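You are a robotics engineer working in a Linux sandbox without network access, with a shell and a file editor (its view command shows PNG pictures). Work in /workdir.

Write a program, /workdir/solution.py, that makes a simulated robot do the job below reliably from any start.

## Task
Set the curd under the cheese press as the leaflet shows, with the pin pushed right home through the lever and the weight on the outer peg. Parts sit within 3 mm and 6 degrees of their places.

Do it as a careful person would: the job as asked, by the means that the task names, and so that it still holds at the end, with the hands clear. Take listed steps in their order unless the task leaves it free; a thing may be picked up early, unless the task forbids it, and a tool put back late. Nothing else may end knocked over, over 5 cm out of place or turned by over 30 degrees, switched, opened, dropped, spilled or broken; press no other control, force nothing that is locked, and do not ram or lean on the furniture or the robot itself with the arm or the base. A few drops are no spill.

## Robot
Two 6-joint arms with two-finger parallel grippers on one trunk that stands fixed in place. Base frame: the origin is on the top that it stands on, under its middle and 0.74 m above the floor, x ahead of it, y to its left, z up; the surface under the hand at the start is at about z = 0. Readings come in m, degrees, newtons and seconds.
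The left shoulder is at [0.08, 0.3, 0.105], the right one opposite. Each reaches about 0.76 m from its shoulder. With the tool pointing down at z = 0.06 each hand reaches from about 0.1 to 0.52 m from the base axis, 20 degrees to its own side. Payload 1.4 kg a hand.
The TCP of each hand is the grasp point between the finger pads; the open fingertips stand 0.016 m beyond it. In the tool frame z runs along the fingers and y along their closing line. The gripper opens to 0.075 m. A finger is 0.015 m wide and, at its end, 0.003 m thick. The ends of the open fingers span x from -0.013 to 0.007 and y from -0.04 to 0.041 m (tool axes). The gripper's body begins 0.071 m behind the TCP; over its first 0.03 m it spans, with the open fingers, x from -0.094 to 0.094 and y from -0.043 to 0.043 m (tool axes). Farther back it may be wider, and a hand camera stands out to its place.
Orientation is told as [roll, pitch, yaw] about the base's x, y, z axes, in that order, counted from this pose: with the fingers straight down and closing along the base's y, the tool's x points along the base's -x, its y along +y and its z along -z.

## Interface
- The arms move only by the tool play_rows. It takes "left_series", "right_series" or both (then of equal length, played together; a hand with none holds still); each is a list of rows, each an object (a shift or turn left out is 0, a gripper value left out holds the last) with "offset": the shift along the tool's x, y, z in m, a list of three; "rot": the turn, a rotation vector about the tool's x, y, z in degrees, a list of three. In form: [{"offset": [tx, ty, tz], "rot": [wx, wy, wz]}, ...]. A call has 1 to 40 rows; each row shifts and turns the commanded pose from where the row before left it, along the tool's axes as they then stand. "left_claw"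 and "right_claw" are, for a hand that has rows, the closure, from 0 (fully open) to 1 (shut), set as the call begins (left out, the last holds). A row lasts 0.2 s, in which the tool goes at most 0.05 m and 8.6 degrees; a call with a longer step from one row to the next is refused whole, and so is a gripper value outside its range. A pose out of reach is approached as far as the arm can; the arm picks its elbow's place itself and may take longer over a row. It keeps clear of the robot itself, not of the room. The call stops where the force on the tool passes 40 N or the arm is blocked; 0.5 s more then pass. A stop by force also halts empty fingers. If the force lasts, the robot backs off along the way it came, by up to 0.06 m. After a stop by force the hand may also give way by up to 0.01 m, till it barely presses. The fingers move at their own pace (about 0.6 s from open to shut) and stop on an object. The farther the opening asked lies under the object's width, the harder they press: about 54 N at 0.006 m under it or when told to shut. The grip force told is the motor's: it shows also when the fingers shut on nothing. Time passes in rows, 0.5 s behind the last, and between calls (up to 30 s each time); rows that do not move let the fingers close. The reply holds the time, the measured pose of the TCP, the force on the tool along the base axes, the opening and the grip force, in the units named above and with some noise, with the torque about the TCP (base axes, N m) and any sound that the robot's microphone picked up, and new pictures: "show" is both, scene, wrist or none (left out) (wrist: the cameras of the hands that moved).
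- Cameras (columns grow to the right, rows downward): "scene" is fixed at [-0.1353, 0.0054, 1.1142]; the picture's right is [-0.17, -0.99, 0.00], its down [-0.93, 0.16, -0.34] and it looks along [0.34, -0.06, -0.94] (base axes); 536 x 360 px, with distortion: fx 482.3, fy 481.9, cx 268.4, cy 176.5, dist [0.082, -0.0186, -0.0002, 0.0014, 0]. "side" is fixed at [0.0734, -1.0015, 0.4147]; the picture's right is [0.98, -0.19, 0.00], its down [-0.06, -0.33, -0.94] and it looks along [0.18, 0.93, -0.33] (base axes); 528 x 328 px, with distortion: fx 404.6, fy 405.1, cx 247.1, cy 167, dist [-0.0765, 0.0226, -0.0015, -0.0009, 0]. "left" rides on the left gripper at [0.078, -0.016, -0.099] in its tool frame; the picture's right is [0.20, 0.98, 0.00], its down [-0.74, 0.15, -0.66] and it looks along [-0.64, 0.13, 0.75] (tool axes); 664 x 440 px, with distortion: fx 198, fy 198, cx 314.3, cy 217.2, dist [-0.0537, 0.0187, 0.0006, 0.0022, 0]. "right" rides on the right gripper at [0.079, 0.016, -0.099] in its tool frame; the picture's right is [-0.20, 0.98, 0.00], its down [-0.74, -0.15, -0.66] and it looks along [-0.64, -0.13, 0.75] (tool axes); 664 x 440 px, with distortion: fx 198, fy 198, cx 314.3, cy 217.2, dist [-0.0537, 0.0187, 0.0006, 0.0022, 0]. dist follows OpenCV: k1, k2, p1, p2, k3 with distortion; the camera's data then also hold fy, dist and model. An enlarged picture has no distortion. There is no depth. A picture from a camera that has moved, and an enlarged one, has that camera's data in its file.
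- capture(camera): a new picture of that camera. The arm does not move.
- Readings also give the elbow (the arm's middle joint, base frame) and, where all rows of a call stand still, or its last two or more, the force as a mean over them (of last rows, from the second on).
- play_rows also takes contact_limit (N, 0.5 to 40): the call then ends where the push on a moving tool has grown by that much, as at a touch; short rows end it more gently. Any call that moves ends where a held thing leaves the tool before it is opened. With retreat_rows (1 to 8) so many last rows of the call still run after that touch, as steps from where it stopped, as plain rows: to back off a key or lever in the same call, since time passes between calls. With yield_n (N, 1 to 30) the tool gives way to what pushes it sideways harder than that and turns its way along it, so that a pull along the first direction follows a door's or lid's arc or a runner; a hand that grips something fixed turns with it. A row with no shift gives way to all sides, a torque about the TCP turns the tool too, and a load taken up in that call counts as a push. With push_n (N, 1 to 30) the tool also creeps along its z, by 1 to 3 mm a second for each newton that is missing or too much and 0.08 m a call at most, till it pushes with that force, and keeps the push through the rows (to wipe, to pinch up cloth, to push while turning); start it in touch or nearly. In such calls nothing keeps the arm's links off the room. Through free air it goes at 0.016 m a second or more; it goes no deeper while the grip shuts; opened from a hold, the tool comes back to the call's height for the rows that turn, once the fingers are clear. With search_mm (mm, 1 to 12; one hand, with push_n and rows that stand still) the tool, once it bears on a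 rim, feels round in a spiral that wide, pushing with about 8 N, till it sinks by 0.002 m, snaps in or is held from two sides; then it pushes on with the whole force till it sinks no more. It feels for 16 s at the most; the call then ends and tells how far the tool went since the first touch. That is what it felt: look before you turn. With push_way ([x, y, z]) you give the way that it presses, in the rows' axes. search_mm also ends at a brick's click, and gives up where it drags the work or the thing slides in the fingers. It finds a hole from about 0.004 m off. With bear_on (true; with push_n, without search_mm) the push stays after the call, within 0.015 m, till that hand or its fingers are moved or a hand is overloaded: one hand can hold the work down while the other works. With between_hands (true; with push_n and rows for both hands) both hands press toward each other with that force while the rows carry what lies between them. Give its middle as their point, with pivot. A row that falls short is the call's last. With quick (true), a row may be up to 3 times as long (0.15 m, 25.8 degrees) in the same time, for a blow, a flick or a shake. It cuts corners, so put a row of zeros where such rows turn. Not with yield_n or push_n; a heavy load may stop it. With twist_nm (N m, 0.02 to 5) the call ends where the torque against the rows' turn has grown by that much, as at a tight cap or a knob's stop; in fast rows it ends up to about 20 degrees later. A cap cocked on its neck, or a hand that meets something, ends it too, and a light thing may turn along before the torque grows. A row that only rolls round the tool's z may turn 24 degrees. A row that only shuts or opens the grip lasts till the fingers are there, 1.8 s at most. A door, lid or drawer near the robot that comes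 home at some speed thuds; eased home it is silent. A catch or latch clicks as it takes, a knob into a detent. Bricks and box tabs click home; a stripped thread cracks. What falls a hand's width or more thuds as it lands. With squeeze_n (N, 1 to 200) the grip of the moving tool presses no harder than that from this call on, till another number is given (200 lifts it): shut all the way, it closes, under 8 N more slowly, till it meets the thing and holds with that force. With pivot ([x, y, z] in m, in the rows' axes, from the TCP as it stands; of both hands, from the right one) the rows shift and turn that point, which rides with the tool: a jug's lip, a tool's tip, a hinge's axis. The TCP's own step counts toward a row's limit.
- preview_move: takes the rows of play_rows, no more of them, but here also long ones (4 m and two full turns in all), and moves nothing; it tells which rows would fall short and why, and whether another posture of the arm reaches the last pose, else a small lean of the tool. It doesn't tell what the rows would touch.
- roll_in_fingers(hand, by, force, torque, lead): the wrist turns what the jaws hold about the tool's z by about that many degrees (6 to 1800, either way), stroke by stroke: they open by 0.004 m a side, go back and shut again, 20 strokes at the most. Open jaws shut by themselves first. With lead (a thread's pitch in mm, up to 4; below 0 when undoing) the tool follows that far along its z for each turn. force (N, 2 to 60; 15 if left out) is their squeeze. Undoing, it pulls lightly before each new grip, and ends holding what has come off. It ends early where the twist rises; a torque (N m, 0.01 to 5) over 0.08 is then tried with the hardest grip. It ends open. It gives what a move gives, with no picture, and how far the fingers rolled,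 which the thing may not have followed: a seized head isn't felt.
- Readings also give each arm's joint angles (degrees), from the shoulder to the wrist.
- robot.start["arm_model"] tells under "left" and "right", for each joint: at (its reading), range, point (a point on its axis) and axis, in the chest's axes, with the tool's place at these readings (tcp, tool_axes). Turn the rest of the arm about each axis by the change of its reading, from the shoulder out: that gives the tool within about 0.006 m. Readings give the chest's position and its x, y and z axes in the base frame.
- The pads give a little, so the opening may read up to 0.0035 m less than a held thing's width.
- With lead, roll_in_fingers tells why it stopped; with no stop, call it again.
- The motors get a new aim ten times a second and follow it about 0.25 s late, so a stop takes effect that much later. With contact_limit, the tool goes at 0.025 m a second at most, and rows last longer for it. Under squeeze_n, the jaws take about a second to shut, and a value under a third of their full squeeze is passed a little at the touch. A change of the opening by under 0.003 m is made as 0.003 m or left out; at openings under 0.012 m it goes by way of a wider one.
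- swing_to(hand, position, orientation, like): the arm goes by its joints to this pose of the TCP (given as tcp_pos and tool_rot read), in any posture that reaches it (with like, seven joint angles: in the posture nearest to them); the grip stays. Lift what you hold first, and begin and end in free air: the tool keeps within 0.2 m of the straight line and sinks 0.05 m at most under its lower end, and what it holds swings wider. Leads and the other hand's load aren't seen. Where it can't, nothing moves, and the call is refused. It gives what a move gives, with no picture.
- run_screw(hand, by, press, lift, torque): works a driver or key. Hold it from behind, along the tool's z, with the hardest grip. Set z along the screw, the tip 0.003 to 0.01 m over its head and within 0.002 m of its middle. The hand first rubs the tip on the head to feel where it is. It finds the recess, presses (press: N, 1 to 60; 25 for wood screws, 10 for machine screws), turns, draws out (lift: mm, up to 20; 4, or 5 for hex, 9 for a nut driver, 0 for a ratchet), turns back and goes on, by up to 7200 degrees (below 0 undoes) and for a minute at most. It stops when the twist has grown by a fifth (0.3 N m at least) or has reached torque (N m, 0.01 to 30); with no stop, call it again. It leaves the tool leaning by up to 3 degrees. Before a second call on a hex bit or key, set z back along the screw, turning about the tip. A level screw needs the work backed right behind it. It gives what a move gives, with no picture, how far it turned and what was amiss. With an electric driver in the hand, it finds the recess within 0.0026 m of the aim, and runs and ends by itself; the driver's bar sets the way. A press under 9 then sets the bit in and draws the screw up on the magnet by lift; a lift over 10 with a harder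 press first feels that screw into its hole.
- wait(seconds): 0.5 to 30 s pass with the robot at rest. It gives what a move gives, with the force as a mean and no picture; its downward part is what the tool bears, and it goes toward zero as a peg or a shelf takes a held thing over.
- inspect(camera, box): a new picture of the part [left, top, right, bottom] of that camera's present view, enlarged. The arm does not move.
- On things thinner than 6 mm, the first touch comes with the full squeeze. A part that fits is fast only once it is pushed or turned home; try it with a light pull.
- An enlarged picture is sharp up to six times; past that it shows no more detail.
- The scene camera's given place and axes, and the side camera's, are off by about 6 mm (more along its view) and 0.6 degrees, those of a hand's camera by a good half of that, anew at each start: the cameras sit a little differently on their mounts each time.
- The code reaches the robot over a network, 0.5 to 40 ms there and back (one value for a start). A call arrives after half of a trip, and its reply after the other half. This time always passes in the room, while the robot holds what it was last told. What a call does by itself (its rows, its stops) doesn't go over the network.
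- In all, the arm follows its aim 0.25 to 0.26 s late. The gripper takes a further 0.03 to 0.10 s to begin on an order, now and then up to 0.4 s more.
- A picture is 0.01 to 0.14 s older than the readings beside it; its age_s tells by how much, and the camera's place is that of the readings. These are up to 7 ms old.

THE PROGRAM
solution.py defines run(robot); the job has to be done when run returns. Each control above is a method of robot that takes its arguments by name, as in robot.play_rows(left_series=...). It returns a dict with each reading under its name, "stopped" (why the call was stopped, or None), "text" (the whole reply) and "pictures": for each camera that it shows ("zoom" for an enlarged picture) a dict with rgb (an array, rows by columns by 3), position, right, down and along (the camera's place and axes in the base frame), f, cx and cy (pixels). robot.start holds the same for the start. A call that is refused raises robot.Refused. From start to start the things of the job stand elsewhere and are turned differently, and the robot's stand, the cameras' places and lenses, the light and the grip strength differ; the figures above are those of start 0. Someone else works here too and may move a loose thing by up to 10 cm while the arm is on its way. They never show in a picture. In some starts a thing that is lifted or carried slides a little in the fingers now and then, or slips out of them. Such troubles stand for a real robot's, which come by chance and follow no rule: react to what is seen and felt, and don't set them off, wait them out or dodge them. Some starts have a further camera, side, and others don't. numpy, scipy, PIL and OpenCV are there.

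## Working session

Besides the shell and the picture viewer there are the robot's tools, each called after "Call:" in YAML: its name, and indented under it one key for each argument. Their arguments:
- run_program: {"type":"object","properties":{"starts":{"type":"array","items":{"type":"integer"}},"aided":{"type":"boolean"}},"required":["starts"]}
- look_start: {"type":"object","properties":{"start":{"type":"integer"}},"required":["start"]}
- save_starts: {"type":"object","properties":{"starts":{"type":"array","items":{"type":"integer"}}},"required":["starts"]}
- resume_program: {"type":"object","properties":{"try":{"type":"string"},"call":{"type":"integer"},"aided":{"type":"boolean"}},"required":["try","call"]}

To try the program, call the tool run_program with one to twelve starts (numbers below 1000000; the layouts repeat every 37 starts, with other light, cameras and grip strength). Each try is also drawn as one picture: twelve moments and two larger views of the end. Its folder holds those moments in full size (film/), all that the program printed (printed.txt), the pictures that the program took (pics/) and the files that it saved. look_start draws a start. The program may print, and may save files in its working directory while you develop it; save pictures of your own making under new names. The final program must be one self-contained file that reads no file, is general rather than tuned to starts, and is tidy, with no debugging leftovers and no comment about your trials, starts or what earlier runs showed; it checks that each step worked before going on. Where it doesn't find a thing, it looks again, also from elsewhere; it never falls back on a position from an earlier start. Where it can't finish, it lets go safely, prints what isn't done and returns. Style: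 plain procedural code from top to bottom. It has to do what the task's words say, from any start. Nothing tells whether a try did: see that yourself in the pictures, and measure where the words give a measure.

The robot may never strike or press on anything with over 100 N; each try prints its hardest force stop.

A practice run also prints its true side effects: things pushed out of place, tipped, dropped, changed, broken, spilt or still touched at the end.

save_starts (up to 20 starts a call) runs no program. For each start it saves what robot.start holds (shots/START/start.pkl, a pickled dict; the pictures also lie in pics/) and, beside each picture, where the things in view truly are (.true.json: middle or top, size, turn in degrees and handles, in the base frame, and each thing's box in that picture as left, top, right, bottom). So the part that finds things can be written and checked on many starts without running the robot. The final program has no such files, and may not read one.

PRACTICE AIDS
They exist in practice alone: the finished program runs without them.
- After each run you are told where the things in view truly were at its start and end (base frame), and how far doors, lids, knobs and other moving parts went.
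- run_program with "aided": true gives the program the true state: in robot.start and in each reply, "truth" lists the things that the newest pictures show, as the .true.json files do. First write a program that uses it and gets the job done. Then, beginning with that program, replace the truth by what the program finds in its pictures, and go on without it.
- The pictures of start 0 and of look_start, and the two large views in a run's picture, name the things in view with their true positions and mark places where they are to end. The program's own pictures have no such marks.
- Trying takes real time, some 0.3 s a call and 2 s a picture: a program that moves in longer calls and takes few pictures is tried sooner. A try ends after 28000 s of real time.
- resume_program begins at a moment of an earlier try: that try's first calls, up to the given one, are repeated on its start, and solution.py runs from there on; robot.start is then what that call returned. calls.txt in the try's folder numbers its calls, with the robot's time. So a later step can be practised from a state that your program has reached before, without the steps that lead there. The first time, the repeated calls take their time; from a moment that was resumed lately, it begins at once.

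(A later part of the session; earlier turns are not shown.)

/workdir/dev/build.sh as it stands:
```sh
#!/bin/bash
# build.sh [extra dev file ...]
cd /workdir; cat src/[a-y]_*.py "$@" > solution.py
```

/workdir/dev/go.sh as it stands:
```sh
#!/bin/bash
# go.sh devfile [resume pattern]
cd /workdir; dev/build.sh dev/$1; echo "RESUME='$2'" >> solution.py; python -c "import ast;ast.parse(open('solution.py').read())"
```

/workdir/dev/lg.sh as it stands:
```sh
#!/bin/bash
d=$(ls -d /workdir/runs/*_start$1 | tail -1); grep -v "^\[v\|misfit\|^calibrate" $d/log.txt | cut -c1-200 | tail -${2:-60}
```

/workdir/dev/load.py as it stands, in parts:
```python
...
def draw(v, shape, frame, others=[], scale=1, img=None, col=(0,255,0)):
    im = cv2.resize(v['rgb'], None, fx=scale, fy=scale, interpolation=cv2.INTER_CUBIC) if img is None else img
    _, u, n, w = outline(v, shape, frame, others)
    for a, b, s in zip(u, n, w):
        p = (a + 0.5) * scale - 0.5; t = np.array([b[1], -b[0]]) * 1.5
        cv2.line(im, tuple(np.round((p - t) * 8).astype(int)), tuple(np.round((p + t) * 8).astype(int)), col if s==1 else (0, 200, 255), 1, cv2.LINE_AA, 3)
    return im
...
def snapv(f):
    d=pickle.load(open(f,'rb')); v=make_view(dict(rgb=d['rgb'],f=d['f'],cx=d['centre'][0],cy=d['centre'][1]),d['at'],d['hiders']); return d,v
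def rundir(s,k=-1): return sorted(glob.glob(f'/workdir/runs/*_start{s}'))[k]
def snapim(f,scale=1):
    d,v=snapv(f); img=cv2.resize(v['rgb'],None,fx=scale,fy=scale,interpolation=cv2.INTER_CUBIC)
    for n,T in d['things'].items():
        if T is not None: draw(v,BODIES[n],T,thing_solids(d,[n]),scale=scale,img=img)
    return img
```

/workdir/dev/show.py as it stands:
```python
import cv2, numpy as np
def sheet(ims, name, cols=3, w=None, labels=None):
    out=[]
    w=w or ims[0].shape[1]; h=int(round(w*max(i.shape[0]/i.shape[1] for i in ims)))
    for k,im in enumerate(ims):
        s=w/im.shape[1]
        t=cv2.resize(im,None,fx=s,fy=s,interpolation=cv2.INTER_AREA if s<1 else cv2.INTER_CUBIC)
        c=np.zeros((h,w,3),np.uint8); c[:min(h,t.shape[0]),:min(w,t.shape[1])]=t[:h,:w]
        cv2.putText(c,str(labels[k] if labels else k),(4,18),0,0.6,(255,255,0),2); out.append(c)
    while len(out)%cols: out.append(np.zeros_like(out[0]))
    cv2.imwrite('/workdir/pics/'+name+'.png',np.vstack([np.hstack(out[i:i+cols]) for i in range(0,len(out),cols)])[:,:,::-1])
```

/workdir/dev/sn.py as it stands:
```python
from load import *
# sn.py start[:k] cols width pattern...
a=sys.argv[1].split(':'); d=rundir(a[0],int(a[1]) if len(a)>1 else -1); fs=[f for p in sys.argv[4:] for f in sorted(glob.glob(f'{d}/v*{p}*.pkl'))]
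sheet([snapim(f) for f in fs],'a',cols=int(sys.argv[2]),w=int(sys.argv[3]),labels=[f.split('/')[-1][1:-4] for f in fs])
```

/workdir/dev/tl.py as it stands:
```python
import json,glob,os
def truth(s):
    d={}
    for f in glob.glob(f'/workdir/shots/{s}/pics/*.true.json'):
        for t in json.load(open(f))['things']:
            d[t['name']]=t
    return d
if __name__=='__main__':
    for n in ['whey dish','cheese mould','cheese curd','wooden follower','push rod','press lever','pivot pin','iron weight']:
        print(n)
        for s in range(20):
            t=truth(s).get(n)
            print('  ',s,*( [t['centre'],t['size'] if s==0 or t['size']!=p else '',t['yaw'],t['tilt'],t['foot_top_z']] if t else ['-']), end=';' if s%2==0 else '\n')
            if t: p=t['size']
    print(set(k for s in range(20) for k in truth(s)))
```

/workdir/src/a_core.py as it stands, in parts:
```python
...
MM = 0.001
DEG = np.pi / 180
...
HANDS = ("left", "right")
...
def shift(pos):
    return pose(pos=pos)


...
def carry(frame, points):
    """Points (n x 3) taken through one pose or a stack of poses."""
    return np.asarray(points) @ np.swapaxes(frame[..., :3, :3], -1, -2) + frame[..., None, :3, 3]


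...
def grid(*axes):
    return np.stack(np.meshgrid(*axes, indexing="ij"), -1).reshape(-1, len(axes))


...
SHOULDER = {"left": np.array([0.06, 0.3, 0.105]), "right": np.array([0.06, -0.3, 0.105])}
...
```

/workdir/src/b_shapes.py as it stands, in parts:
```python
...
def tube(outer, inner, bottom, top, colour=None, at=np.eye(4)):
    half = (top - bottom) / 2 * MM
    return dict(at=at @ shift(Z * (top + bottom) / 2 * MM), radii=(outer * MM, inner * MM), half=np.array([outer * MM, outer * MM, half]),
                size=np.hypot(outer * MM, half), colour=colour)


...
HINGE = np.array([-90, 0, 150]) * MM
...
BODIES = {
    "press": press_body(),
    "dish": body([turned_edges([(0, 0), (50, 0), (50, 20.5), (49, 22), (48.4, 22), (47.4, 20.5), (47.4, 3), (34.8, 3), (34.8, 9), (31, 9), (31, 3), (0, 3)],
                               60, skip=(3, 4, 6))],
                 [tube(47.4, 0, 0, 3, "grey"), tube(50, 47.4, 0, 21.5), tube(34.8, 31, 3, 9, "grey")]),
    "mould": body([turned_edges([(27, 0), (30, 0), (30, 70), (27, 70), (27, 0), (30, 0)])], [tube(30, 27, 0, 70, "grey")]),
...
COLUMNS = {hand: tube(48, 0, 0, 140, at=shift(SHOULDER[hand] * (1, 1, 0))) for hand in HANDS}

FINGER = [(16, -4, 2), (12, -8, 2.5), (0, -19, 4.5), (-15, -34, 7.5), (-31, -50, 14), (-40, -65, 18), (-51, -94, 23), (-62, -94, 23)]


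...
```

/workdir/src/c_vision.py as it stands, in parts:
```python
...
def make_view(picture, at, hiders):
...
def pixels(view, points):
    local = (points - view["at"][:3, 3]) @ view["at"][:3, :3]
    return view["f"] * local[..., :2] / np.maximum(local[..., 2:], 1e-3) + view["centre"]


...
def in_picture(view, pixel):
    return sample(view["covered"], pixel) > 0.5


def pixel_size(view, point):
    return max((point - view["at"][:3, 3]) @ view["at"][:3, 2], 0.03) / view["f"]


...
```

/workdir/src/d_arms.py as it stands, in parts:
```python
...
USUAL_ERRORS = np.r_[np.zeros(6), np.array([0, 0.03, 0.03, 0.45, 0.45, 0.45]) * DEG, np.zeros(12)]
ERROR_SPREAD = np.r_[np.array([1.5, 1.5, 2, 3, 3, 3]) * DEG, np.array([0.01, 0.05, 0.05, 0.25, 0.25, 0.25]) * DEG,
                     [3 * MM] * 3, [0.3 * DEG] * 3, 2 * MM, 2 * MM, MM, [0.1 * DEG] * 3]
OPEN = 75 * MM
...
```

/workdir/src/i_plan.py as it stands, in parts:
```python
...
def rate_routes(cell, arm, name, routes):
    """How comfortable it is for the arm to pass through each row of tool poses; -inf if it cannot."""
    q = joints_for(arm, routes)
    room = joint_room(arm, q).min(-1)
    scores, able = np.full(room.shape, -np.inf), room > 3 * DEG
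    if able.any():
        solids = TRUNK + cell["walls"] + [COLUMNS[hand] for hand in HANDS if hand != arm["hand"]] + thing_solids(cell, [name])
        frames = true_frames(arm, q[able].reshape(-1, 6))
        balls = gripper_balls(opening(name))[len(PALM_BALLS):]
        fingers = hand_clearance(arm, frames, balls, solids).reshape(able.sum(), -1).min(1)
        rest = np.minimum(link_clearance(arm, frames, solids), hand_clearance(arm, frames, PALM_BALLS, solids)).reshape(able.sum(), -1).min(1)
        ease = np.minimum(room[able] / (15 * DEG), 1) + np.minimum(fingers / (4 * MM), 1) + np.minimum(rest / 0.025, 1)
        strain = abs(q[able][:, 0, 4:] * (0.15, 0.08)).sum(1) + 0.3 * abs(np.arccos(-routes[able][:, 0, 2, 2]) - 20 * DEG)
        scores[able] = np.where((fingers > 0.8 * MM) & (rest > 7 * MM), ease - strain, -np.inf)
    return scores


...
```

```bash
cd /workdir && python - <<'E'
p='src/d_arms.py'; s=open(p).read()
s=s.replace("""ERROR_SPREAD = np.r_[np.array([1.5, 1.5, 2, 3, 3, 3]) * DEG, np.array([0.01, 0.05, 0.05, 0.25, 0.25, 0.25]) * DEG,
                     [3 * MM] * 3, [0.3 * DEG] * 3, 2 * MM, 2 * MM, MM, [0.1 * DEG] * 3]""","""ERROR_SPREAD = np.r_[np.array([0.5, 0.5, 0.5, 3, 3, 3]) * DEG, np.array([0.01, 0.05, 0.05, 0.25, 0.25, 0.25]) * DEG,
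                     np.array([3, 3, 6]) * MM, [0.3 * DEG] * 3, np.array([10, 10, 4]) * MM, [0.1 * DEG] * 3]""")
open(p,'w').write(s)
p='src/b_shapes.py'; s=open(p).read()
s=s.replace("""
FINGER = [""","""PRECINCTS = {hand: tube(88, 0, 0, 200, at=shift(SHOULDER[hand] * (1, 1, 0))) for hand in HANDS}

FINGER = [""")
open(p,'w').write(s)
p='src/i_plan.py'; s=open(p).read()
s=s.replace("[COLUMNS[hand] for hand in HANDS if hand != arm","[PRECINCTS[hand] for hand in HANDS if hand != arm")
s=s.replace("""        scores[able] = np.where""","""        strain += 3 * (np.linalg.norm(routes[able][:, 0, :3, 3] - SHOULDER[arm["hand"]], axis=1) - 0.42).clip(0)
        scores[able] = np.where""")
open(p,'w').write(s)
E
dev/go.sh x5.py '013_start9/cp080*'
```

```text
(no output)
```

Call:
resume_program:
  try: "013_start9"
  call: 80

```text
start 9: the program ran to its end; ended at 445 s after 196 calls; force stops 0; side effects: none; picture: runs/015_start9/film.png
truly, at the start (base frame, m): whey dish middle [0.396, 0.17, 0.011], turned 93.0 degrees; cheese mould middle [0.184, 0.279, 0.035], turned -178.0 degrees; cheese curd middle [0.104, 0.079, 0.024], turned -152.0 degrees; wooden follower middle [0.03, -0.167, 0.018], turned -53.0 degrees; push rod middle [0.139, -0.096, 0.022], turned 160.0 degrees; press lever middle [0.442, -0.062, 0.021], turned -87.0 degrees; pivot pin middle [0.332, -0.103, 0.01], turned 147.0 degrees; iron weight middle [0.32, -0.293, 0.023], turned -57.0 degrees; lever rest middle [0.402, -0.179, 0.007], turned -92.0 degrees; pin rest middle [0.3, -0.175, 0.014], turned -90.0 degrees; ripening cheese middle [0.6, -0.315, 0.034], turned -90.0 degrees; rod rest middle [0.205, -0.265, 0.01], turned -90.0 degrees; curd slate middle [0.225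, 0.395, 0.004], turned -90.0 degrees; ripening cheese middle [0.6, -0.39, 0.034], turned -90.0 degrees; ripening slats middle [0.6, -0.39, 0.007], turned -90.0 degrees; ripening cheese middle [0.6, -0.465, 0.034], turned -90.0 degrees
truly, at the end (base frame, m): whey dish middle [0.249, 0.065, 0.031], turned -14.0 degrees; cheese mould middle [0.249, 0.066, 0.059], turned -13.0 degrees; cheese curd middle [0.249, 0.064, 0.048], turned -175.0 degrees; wooden follower middle [0.249, 0.067, 0.09], turned 83.0 degrees; push rod middle [0.249, 0.067, 0.116], turned 176.0 degrees; press lever middle [0.249, 0.047, 0.158], turned -90.0 degrees; pivot pin middle [0.241, 0.155, 0.15], turned -90.0 degrees; iron weight middle [0.25, -0.057, 0.182], turned -27.0 degrees
```

```bash
cd /workdir && dev/lg.sh 9 150 | sed 's/  */ /g'
```

```text
===== mould
checkpoint 84 take_mould
plan mould left 4.6 [ 10. -16. 135. 69. 6. -38.]
look mould 0.86 [-3.1 -0.2 -0.3 -0.3 0.5 0. ] [181.1 278.7 34.4]
plan mould left 4.5 [ 11. -17. 136. 70. 7. -38.]
settle [ 0.67 -0.11 -0.32 -0.09 -0.24 0.12] 1
feel [ 0.1 1.1 -0.1 0.1 -0.1 -0. ] [-0.1 1.5 1.8] None
closed mould 0.0598 [-0.7 1.7 0.1 -0. 0.1 -0.1]
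grip mould 0.79 [-0.7 0.3 1.4 0.2 -0.5 0. ] 0.0598
checkpoint 93 put_mould
seat 2.6
press 0.88 [-1.4 0.1 0.5 0.2 0. -0.3]
on press dish 0.73 [ 0.5 0.4 -0.3 0. 0. 0. ] [-0.3 -0.1 19.9 -0.4 -0. 0. ]
grip mould 0.84 [ 0.1 0.1 -0. -0.2 0. -0. ] 0.0598
settle [-0.85 0.8 -0.43 0.02 0.2 -0.15] 4
feel [ 0.3 -1.7 -0.8 0.2 0.2 -0.1] [ 0.3 -1.3 0.7] None
press 0.91 [-1. -0.1 0.9 0.2 0. -0.2]
on press mould 0.87 [ 0.2 1.5 0.9 -0.1 -0.5 -0. ] [-1.7 0.1 23.8 0.1 -0.1 0. ]
===== curd
checkpoint 110 take_curd
plan curd right 5.95 [ 85. 16. 103. 37. -1. -3.]
look curd 0.91 [-0.5 -0.8 1.4 -0.3 0.2 0. ] [104.5 78.4 25.3]
plan curd right 5.97 [ 85. 16. 103. 38. -1. -3.]
settle [ 0.59 0.13 0.05 -0.14 0.03 -0.09] 3
feel [ 0.5 -0.7 0.2 0.4 -0. 0.1] [1.4 0.4 1.7] None
closed curd 0.0445 [ 0.2 -1.1 0.3 0.4 -0.1 0.3]
grip curd 0.48 [-5.9 0.5 7.3 -0. -2.2 -0. ] 0.0445
checkpoint 122 put_curd
seat 2.97
press 0.86 [ 0.4 -0.5 -1. 0. 0.2 -0.4]
on press mould 0.71 [-0.1 0.2 0. 0.1 0.1 0. ] [-2. -0. 23.8 0. 0. 0. ]
grip curd 0.53 [ 1.1 0.6 -1.5 0.1 0.2 -0. ] 0.0445
settle [-0.53 -0.32 -0.19 -0.12 -0. -0.04] 4
feel [ -2.3 -5.1 -12.6 -1.3 0.6 -0.1] [-2.5 -3.4 -3. ] stopped in row 8 (right hand): the force on the tool changed by as much as was asked; the commanded pose now lies on the row's line, as far 
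feel [-0.9 -1.1 -1.9 -0.3 0. -0.1] [-2.6 -6.2 -4.5] None
press 0.87 [-0.9 0.4 0.1 0.1 0.2 -0.1]
on press curd 0.51 [-0.5 -1.3 -1.4 0.8 -0.2 0. ] [-0.7 -0.5 24.4 0.3 0.8 0. ]
===== follower
checkpoint 138 take_follower
plan follower right 5.24 [137. -7. 137. 61. 14. -40.]
look follower 0.9 [-0.9 -0.5 2.5 -0.2 -0.2 -0.2] [ 29.5 -168.1 20.6]
plan follower right 5.2 [137. -7. 136. 61. 14. -40.]
settle [ 0.33 0.36 0.21 0.15 -0.13 0.11] 3
feel [ 0.8 0.5 0.6 -0.1 -0.1 0.1] [-0.4 -0.7 1.5] None
closed follower 0.0227 [-0.2 0.4 0.5 -0.3 0.1 -0. ]
grip follower 0.97 [0.7 0.8 0.7 0. 0. 0. ] 0.0227
checkpoint 148 put_follower
seat 2.46
press 0.67 [ 0.2 -0.3 -0.5 0. 0.1 -0.3]
on press mould 0.55 [ 0.3 -0.5 0. 0.1 -0. 0. ] [-1.4 0.3 23.8 0.1 0.1 0. ]
grip follower 0.96 [ 0.2 0.1 -0.4 0.1 -0. 0.1] 0.0227
settle [ 0.75 -0.57 -0.98 -0.21 0.13 -0.08] 4
feel [ 1.2 0.3 -1.7 0.1 -0.2 -0.1] [1.6 1.9 1.1] None
press 0.74 [ 0.2 -0.4 -0.4 -0.1 -0.1 -0.1]
on press follower 0.98 [-0.2 -0.7 -0.8 0.4 0.4 0. ] [-0.6 0. 73. -0.4 0.5 0. ]
===== rod
checkpoint 166 take_rod
plan rod left 5.97 [-78. 20. 98. 42. -0. -7.]
look rod 0.79 [-1.1 -1.2 1.4 -0.3 -0. 0. ] [140.2 -98.1 23. ]
plan rod left 5.97 [-78. 21. 97. 42. -0. -7.]
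settle [-0.22 0.71 -0.24 0.2 0.05 -0.17] 4
feel [-0.4 -1.8 -1.2 0.3 0.1 -0.1] [-2.1 1.1 2.1] None
closed rod 0.0227 [-0.2 -1. -1. 0.3 0.2 -0.1]
grip rod 0.83 [-0.9 0.3 -1.3 1.2 -0.7 -0.5] 0.0227
checkpoint 179 put_rod
seat 2.98
press 0.81 [-0.9 0.5 -0.1 0. 0.1 -0. ]
on press follower 0.94 [-0.8 1.1 -0.5 -0.1 -0.1 -0. ] [-1.7 -0.8 72.5 -0.3 0.4 -0. ]
grip rod 0.9 [ 0.4 -0.1 -0.5 0.2 0.1 -0.1] 0.0227
settle [-0.11 0.29 0.07 -0.05 -0.05 0.15] 4
feel [-0.4 0.1 -1.5 0. -0. 0. ] [ 1.5 -1.2 1.9] None
press 0.75 [-0.6 0.2 0.3 -0. 0. 0.1]
on press rod 0.95 [ 0.1 0.5 -0.5 -0.4 -0.4 0. ] [-2.1 -0.6 94.1 0.1 -0. -0. ]
===== lever
checkpoint 196 take_lever
plan lever right 5.61 [ 31. 32. 84. 47. -22. -56.]
look lever 0.34 [-0.5 -9.7 0.4 0.5 0.2 2.4] [440. -70.1 28.9]
look wide lever 0.58
plan lever right 5.55 [ 29. 32. 87. 43. -27. -60.]
look lever 0.61 [ 1.7 1.1 -1.8 -0.4 0.2 -0.3] [442. -59.7 17.9]
plan lever right 5.45 [ 29. 32. 86. 44. -26. -60.]
settle [ 0.22 0.01 0.19 -0.06 -0.08 -0.11] 2
feel [-0.6 -0.5 0.4 0.1 0. -0.1] [-0.1 -0.7 2.2] None
closed lever 0.0134 [-0.6 -0.2 1.7 0. 0. -0.1]
grip lever 0.92 [ 1.4 0.1 -0.5 -0.2 0.3 0.1] 0.0134
checkpoint 209 put_lever
seat 2.87
press 0.86 [-0.9 -0. 0.2 -0. 0.1 -0. ]
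grip lever 0.93 [-0.3 0.1 -0.1 -0.2 -0.3 0. ] 0.0134
settle [ 0.04 -0.86 -1.86 -0.35 0.15 -0.01] 4
feel [-0.5 0.7 0.4 0.4 -0.1 0.1] [1.4 2.7 0.9] None
press 0.82 [ 0.4 0.2 -0.4 -0. 0. -0.2]
on press lever 0.58 [-0.8 0.5 -0.5 0.1 -0.2 0.2] [-90.5 -0.8 149.5 0.2 0.1 0.2]
===== pin
checkpoint 223 take_pin
plan pin right 5.15 [ 41. 33. 84. 62. 1. -14.]
look pin 0.74 [-2.5 -2. -1. -1. 0.6 0.4] [ 331.1 -105.3 7.5]
plan pin right 5.09 [ 42. 34. 84. 63. 2. -14.]
settle [ 0.59 0.99 1.15 0.26 -0.08 -0.02] 4
feel [ 0.1 0. -2.2 0.2 0.1 0.1] [0. 1.5 1.5] None
closed pin 0.0184 [-0.2 0.4 -2. 0.2 0.1 -0.2]
grip pin 0.84 [ 1.1 0.4 0.4 0.1 -3. -0.5] 0.0184
checkpoint 235 put_pin
seat 2.6
press 0.95 [ 0.2 -0.4 0.9 0. -0. -0.1]
grip pin 0.94 [-0.2 0.2 0.2 -0. 3.9 0.2] 0.0182
settle [-0.2 -0.31 -1.2 -0.2 -0.23 0.06] 4
feel [ 2.3 1.1 0.3 0.1 -0.4 0. ] [-2.6 -5.8 -3.5] None
press 0.85 [ 1.1 -0.9 1.4 -0.2 -0.1 -0. ]
on press pin 0.91 [-2.7 -0.2 -1.5 -0. -0.2 0.1] [-89.8 -22.2 148.5 -89.8 -0.1 0.1]
===== weight
checkpoint 249 take_weight
plan weight right 5.8 [ -5. -19. 143. 27. -16. -30.]
look weight 0.92 [-2.6 -1.4 0.2 0.3 0.3 0. ] [ 318.3 -295.4 22.5]
plan weight right 5.79 [ -5. -19. 143. 27. -16. -31.]
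settle [-0.07 -0.4 0.34 -0.07 0.12 0.07] 3
feel [ 0.6 -0.5 -0.8 0.3 0.1 -0.2] [-0.4 -1.2 3. ] None
closed weight 0.0446 [ 0.6 -0.1 -0.8 0.1 -0.1 -0.1]
grip weight 0.98 [ 0.3 0.5 -0.6 -0.1 0.4 0.1] 0.0446
checkpoint 259 put_weight
seat 2.93
press 0.84 [-0.7 -0.7 -0.7 -0.1 0. 0. ]
on press lever 0.37 [ 0. -0.2 -0. 0. -0. -0.1] [-90.3 -0.8 149.5 0.2 0.2 0.1]
grip weight 0.96 [ 0.1 0.1 -0.1 -0.1 0.1 0.1] 0.0446
settle [0.2 0.17 0.01 0.09 0.09 0.07] 4
feel [-1.7 -1.4 -0.8 -0.5 -0.6 0.1] [ 1.3 4.1 -1.1] None
press 0.84 [ 1.1 -0.3 -0.1 0. -0. -0.2]
on press weight 0.97 [ 0.2 3.3 -2.5 1. 0.4 0. ] [121.4 -0.2 160.4 -0.2 1.2 0.2]
```

View /workdir/runs/015_start9/film.png

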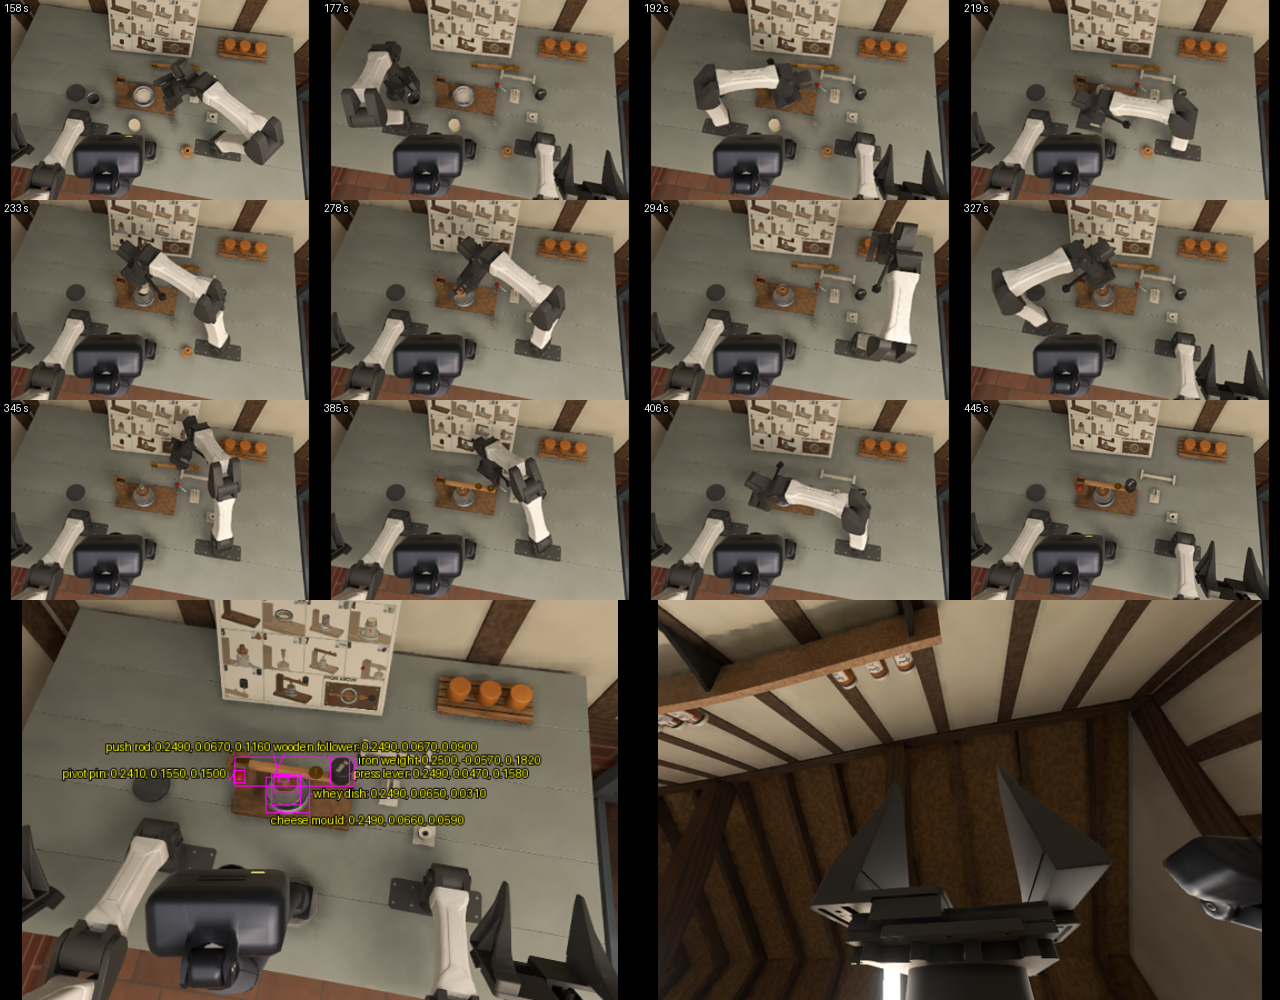

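```bash
cd /workdir/dev && python sn.py 9 4 480 grip_curd on_curd on_follower on_rod look_lever wide_lever grip_lever on_lever look_pin grip_pin on_pin on_weight
```

```text
(no output)
```

View /workdir/pics/a.png

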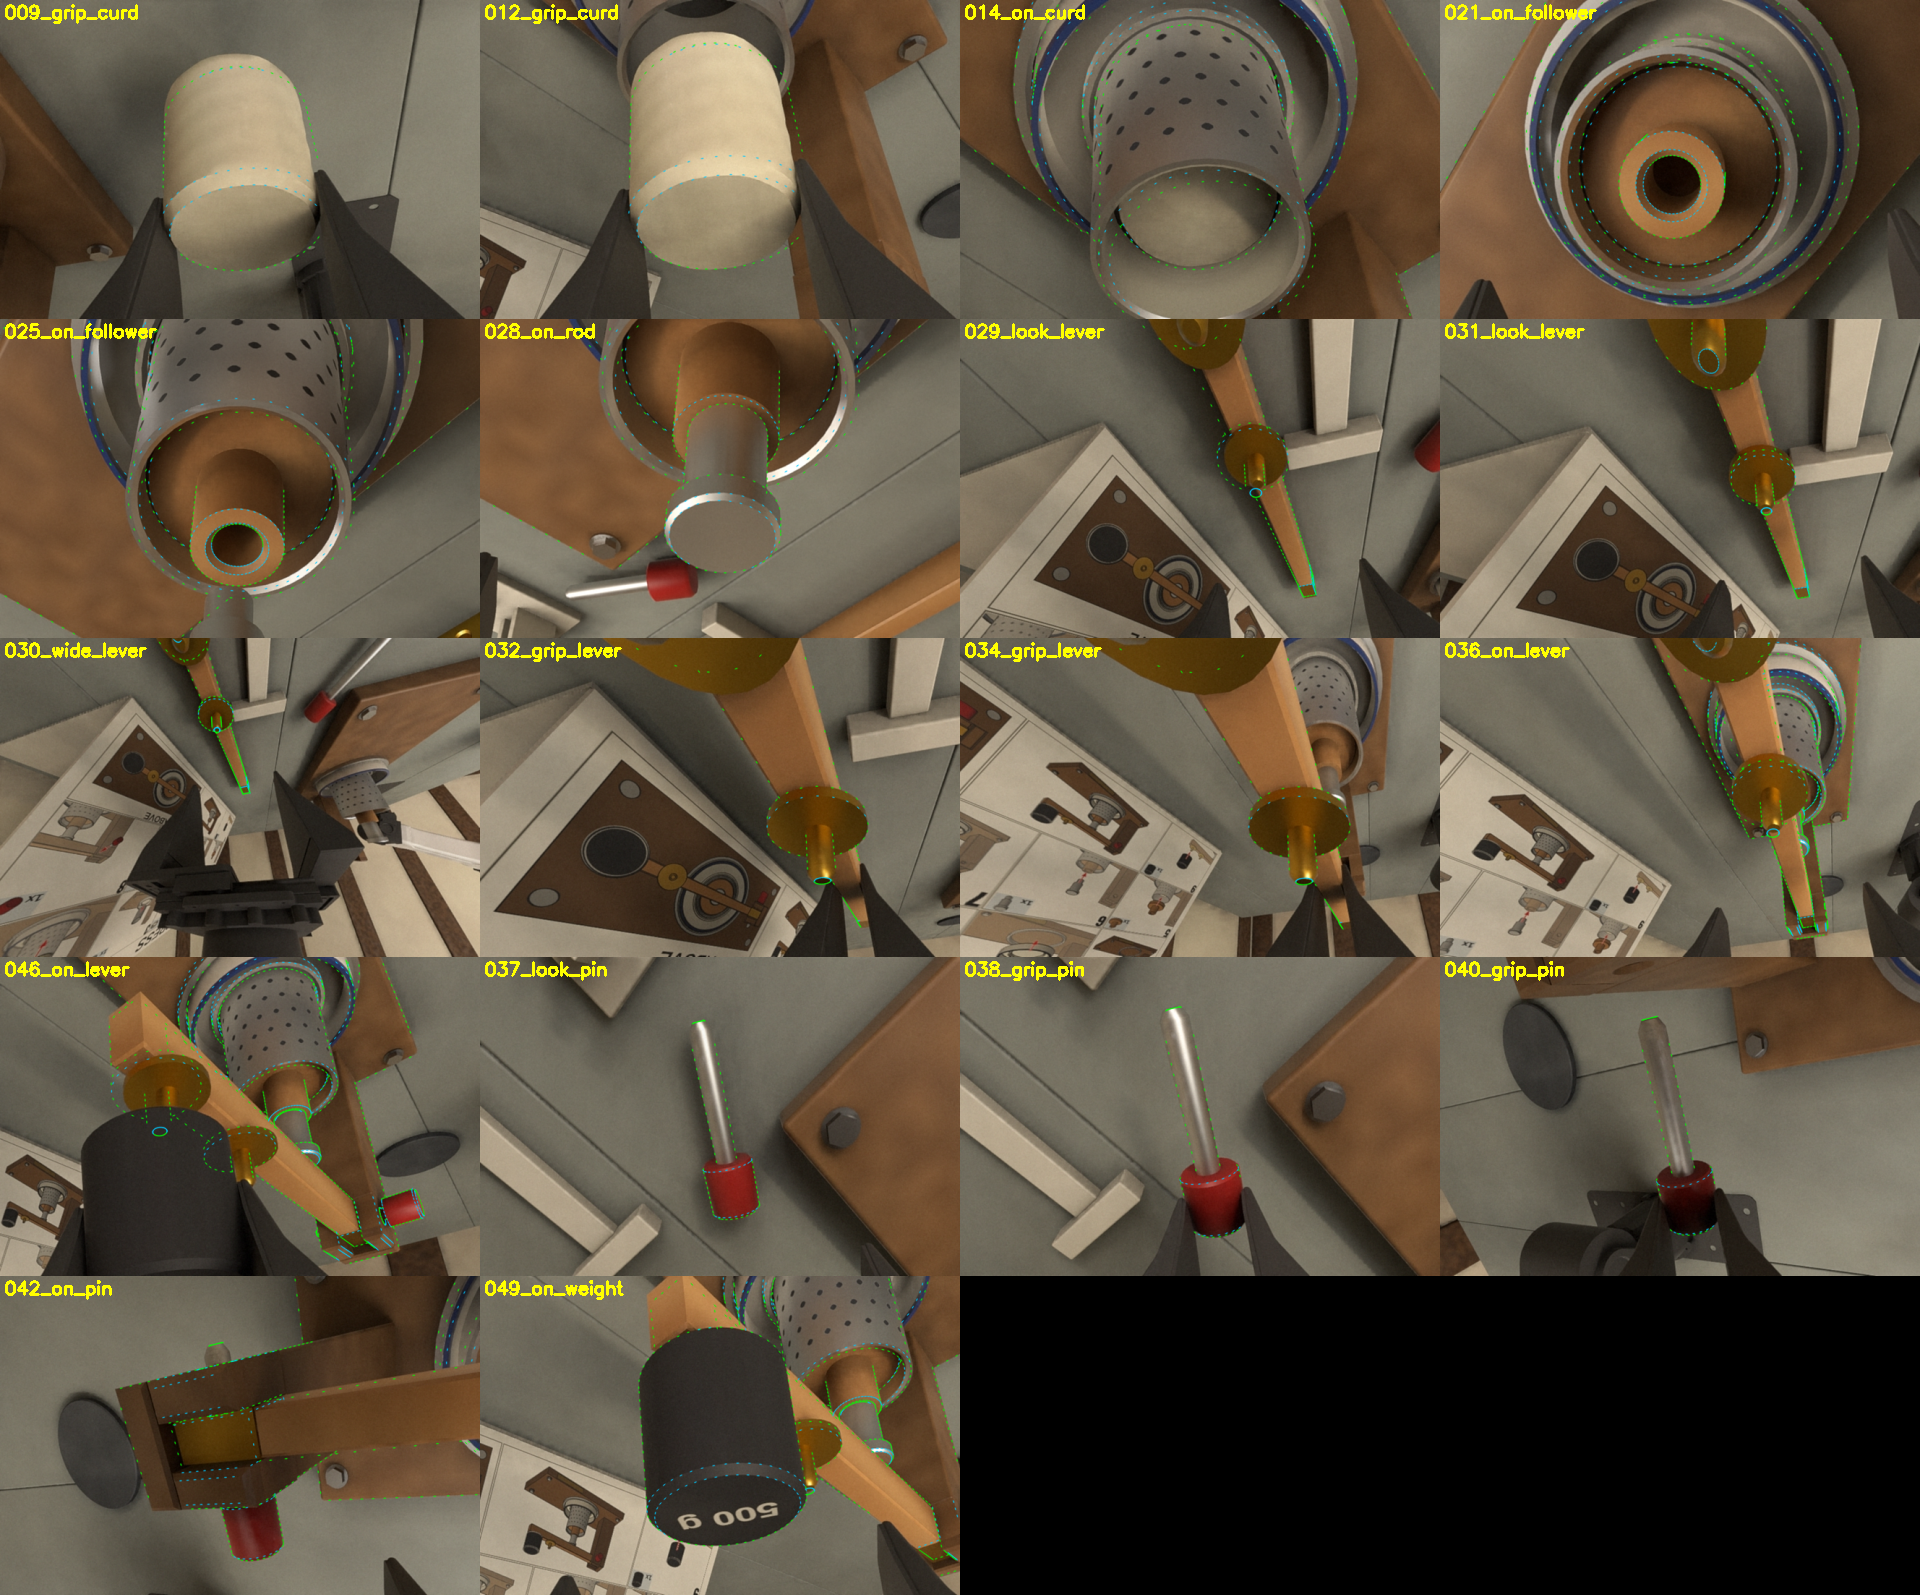

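```bash
cd /workdir/dev && python - <<'E'
from load import *
for s in (9,1,5):
    t=truth(s)
    for n in ('press lever','pivot pin','iron weight','cheese curd','whey dish'): print(s,n,{k:v for k,v in t[n].items() if k not in('name','box')})
d=rundir(9)
ims=[snapim(glob.glob(d+'/v046*')[0],1.5),snapim(glob.glob(d+'/v042*')[0],1.5),snapv(glob.glob(d+'/v046*')[0])[1]['rgb'],snapv(glob.glob(d+'/v042*')[0])[1]['rgb']]
sheet(ims,'a',cols=2,w=996)
E
```

```text
9 press lever {'centre': [0.442, -0.062, 0.021], 'size': [0.245, 0.03, 0.041], 'yaw': -87.0, 'tilt': 0, 'foot_top_z': [0.0, 0.041]}
9 pivot pin {'centre': [0.332, -0.103, 0.01], 'size': [0.02, 0.067, 0.02], 'yaw': 147.0, 'tilt': 0, 'foot_top_z': [0.0, 0.02]}
9 iron weight {'centre': [0.32, -0.293, 0.023], 'size': [0.045, 0.045, 0.045], 'yaw': -57.0, 'tilt': 0, 'foot_top_z': [0.0, 0.045]}
9 cheese curd {'centre': [0.104, 0.079, 0.024], 'size': [0.051, 0.051, 0.048], 'yaw': -152.0, 'tilt': 0, 'foot_top_z': [0.0, 0.048]}
9 whey dish {'centre': [0.396, 0.17, 0.011], 'size': [0.1, 0.1, 0.022], 'yaw': 93.0, 'tilt': 0, 'foot_top_z': [0.0, 0.022]}
1 press lever {'centre': [0.461, -0.301, 0.035], 'size': [0.245, 0.03, 0.041], 'yaw': -83.0, 'tilt': 0, 'foot_top_z': [0.014, 0.055]}
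1 pivot pin {'centre': [0.327, -0.314, 0.01], 'size': [0.02, 0.067, 0.02], 'yaw': -24.0, 'tilt': 0, 'foot_top_z': [0.0, 0.02]}
1 iron weight {'centre': [0.359, -0.448, 0.023], 'size': [0.045, 0.045, 0.045], 'yaw': 143.0, 'tilt': 0, 'foot_top_z': [0.0, 0.045]}
1 cheese curd {'centre': [0.209, 0.368, 0.029], 'size': [0.051, 0.051, 0.048], 'yaw': -110.0, 'tilt': 15, 'foot_top_z': [-0.002, 0.06]}
1 whey dish {'centre': [0.131, 0.133, 0.011], 'size': [0.1, 0.1, 0.022], 'yaw': 6.0, 'tilt': 0, 'foot_top_z': [0.0, 0.022]}
5 press lever {'centre': [0.448, -0.444, 0.035], 'size': [0.245, 0.03, 0.041], 'yaw': -89.0, 'tilt': 0, 'foot_top_z': [0.014, 0.055]}
5 pivot pin {'centre': [0.382, -0.164, 0.008], 'size': [0.02, 0.067, 0.02], 'yaw': -14.0, 'tilt': 79, 'foot_top_z': [-0.008, 0.024]}
5 iron weight {'centre': [0.331, -0.412, 0.023], 'size': [0.045, 0.045, 0.045], 'yaw': -163.0, 'tilt': 0, 'foot_top_z': [0.0, 0.045]}
5 cheese curd {'centre': [0.133, 0.153, 0.024], 'size': [0.051, 0.051, 0.048], 'yaw': -67.0, 'tilt': 0, 'foot_top_z': [0.0, 0.048]}
5 whey dish {'centre': [0.402, 0.128, 0.011], 'size': [0.1, 0.1, 0.022], 'yaw': 104.0, 'tilt': 0, 'foot_top_z': [0.0, 0.022]}
```

View /workdir/pics/a.png

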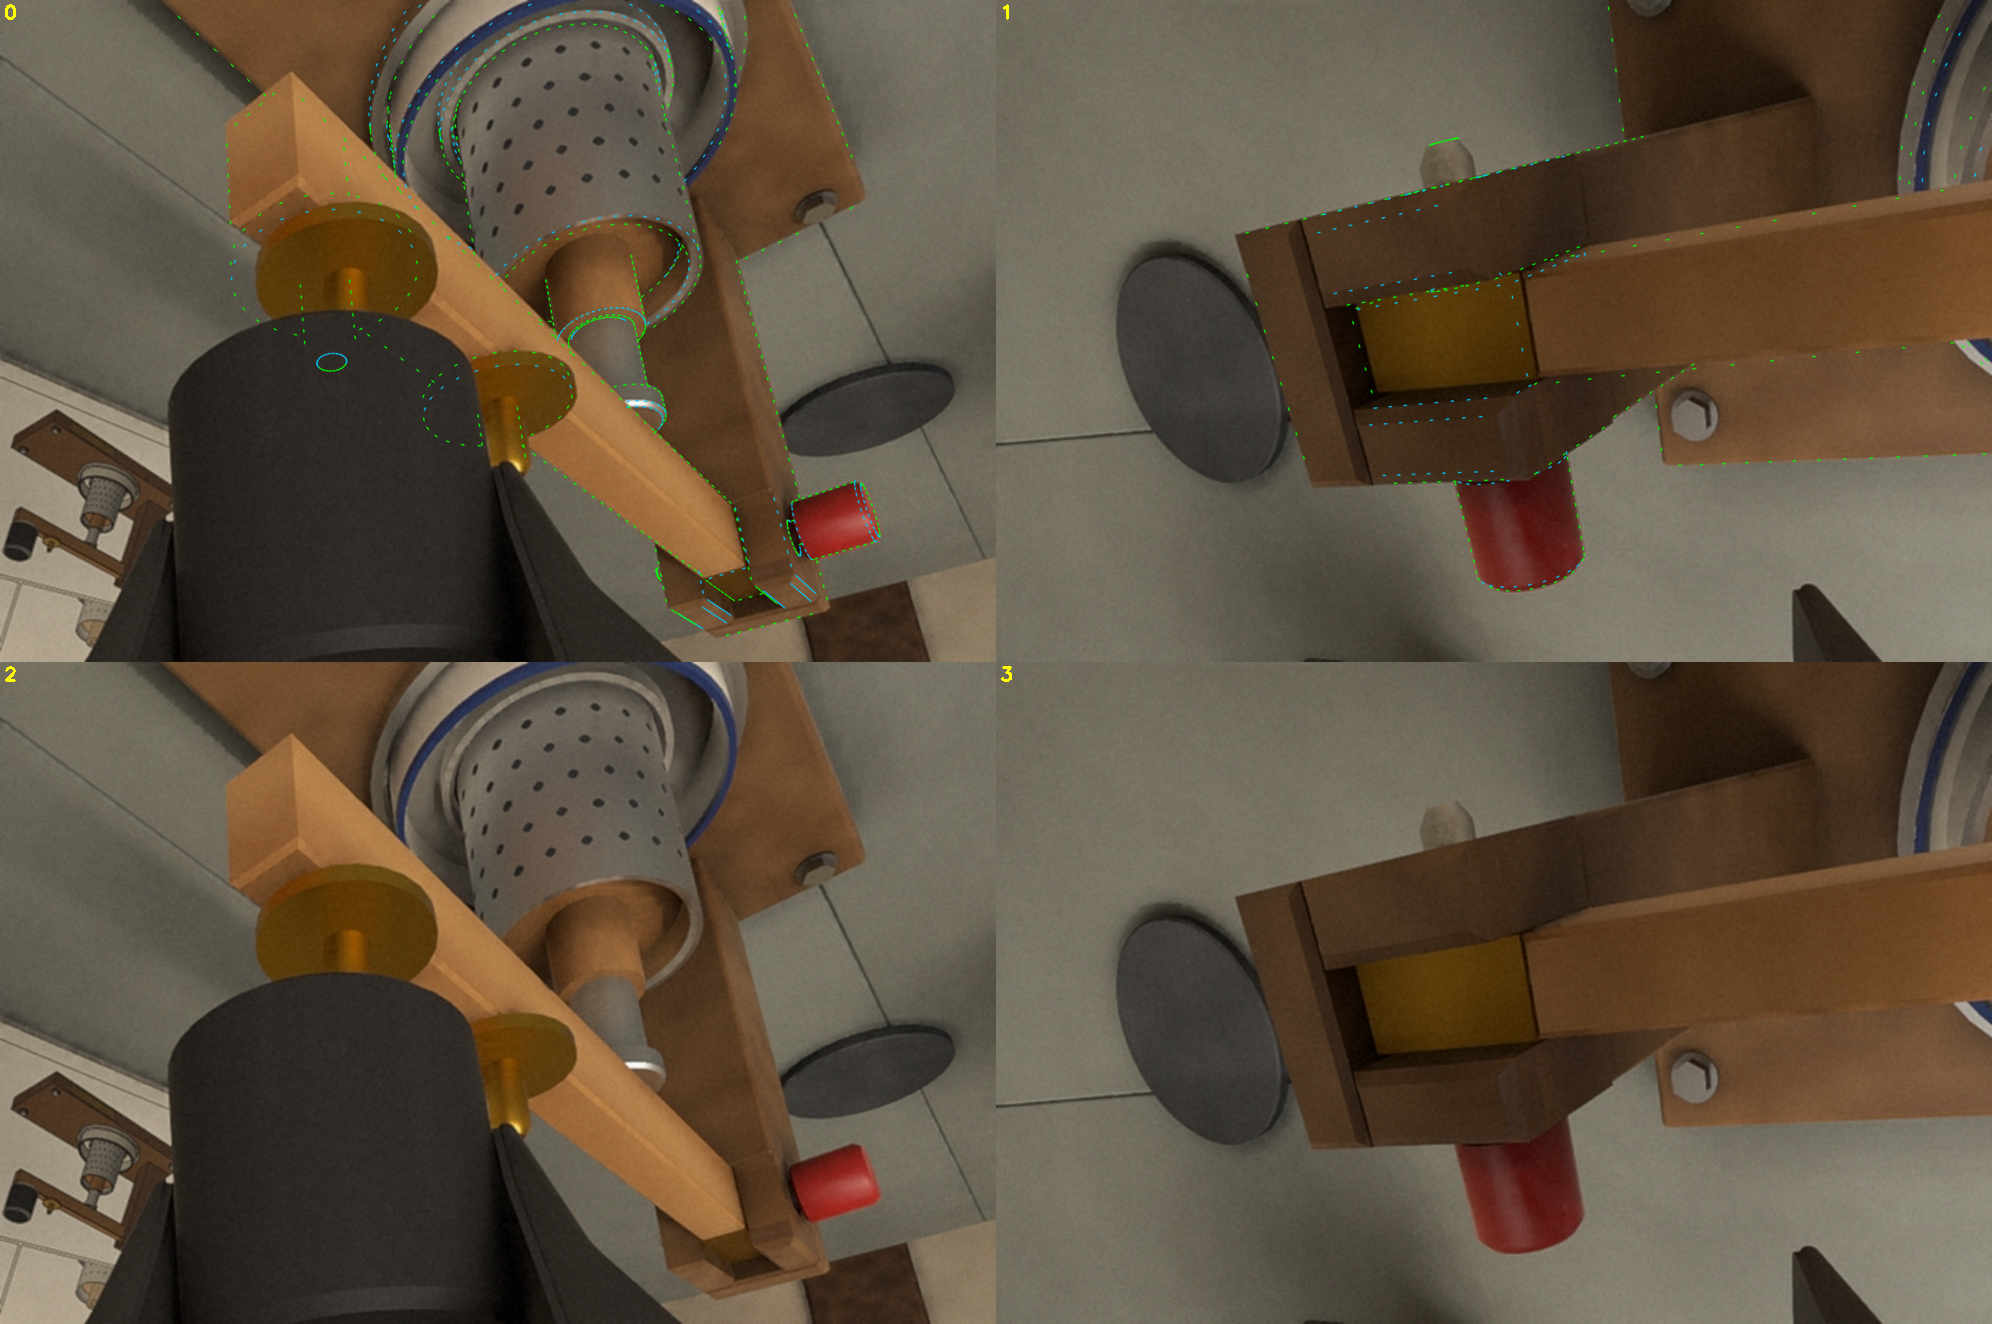

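```bash
cd /workdir/dev && cat > t_post.py <<'E'
from load import *
fs=[f for r in ('011','012','013','015') for f in glob.glob(f'/workdir/runs/{r}*/v*.pkl') if f.endswith(('cal.pkl','press.pkl'))]
out=[]
for f in fs:
    d,v=snapv(f); P=d['things']['press']; c=carry(P,[HINGE+(-0.005,0,0.005)])[0]; u=pixels(v,c); s=pixel_size(v,c)
    pts=pixels(v,carry(P,HINGE+grid([-0.03,0.015],[-0.02,0.02],[-0.01,0.02])))
    if in_picture(v,pts).all(): out.append((s,f))
out.sort(); ims=[]
for s,f in out[:8]:
    d,v=snapv(f); P=d['things']['press']; c=carry(P,[HINGE+(-0.005,0,0.005)])[0]; u=pixels(v,c); h=0.04/s; k=240/h
    M=np.array([[k,0,240-k*u[0]],[0,k,240-k*u[1]]]); rgb=cv2.warpAffine(v['rgb'],M,(480,480),flags=cv2.INTER_CUBIC); rgb=(255*(rgb/255)**0.7).astype(np.uint8)
    w=make_view(dict(rgb=rgb,f=v['f']*k,cx=M[0,0]*v['centre'][0]+M[0,2],cy=M[1,1]*v['centre'][1]+M[1,2]),v['at'],v['hiders'])
    ims.append(draw(w,BODIES['press'],P)); print(f,round(s*1000,2))
sheet(ims,'a',cols=4,w=480)
E
python t_post.py
```

```text
/workdir/runs/011_start8/v002_cal.pkl 0.41
/workdir/runs/013_start9/v008_cal.pkl 0.49
/workdir/runs/015_start9/v041_press.pkl 0.51
/workdir/runs/012_start9/v004_cal.pkl 0.51
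/workdir/runs/012_start9/v009_cal.pkl 0.56
/workdir/runs/012_start9/v030_cal.pkl 0.58
/workdir/runs/011_start8/v003_cal.pkl 0.6
/workdir/runs/013_start9/v023_cal.pkl 0.6
```

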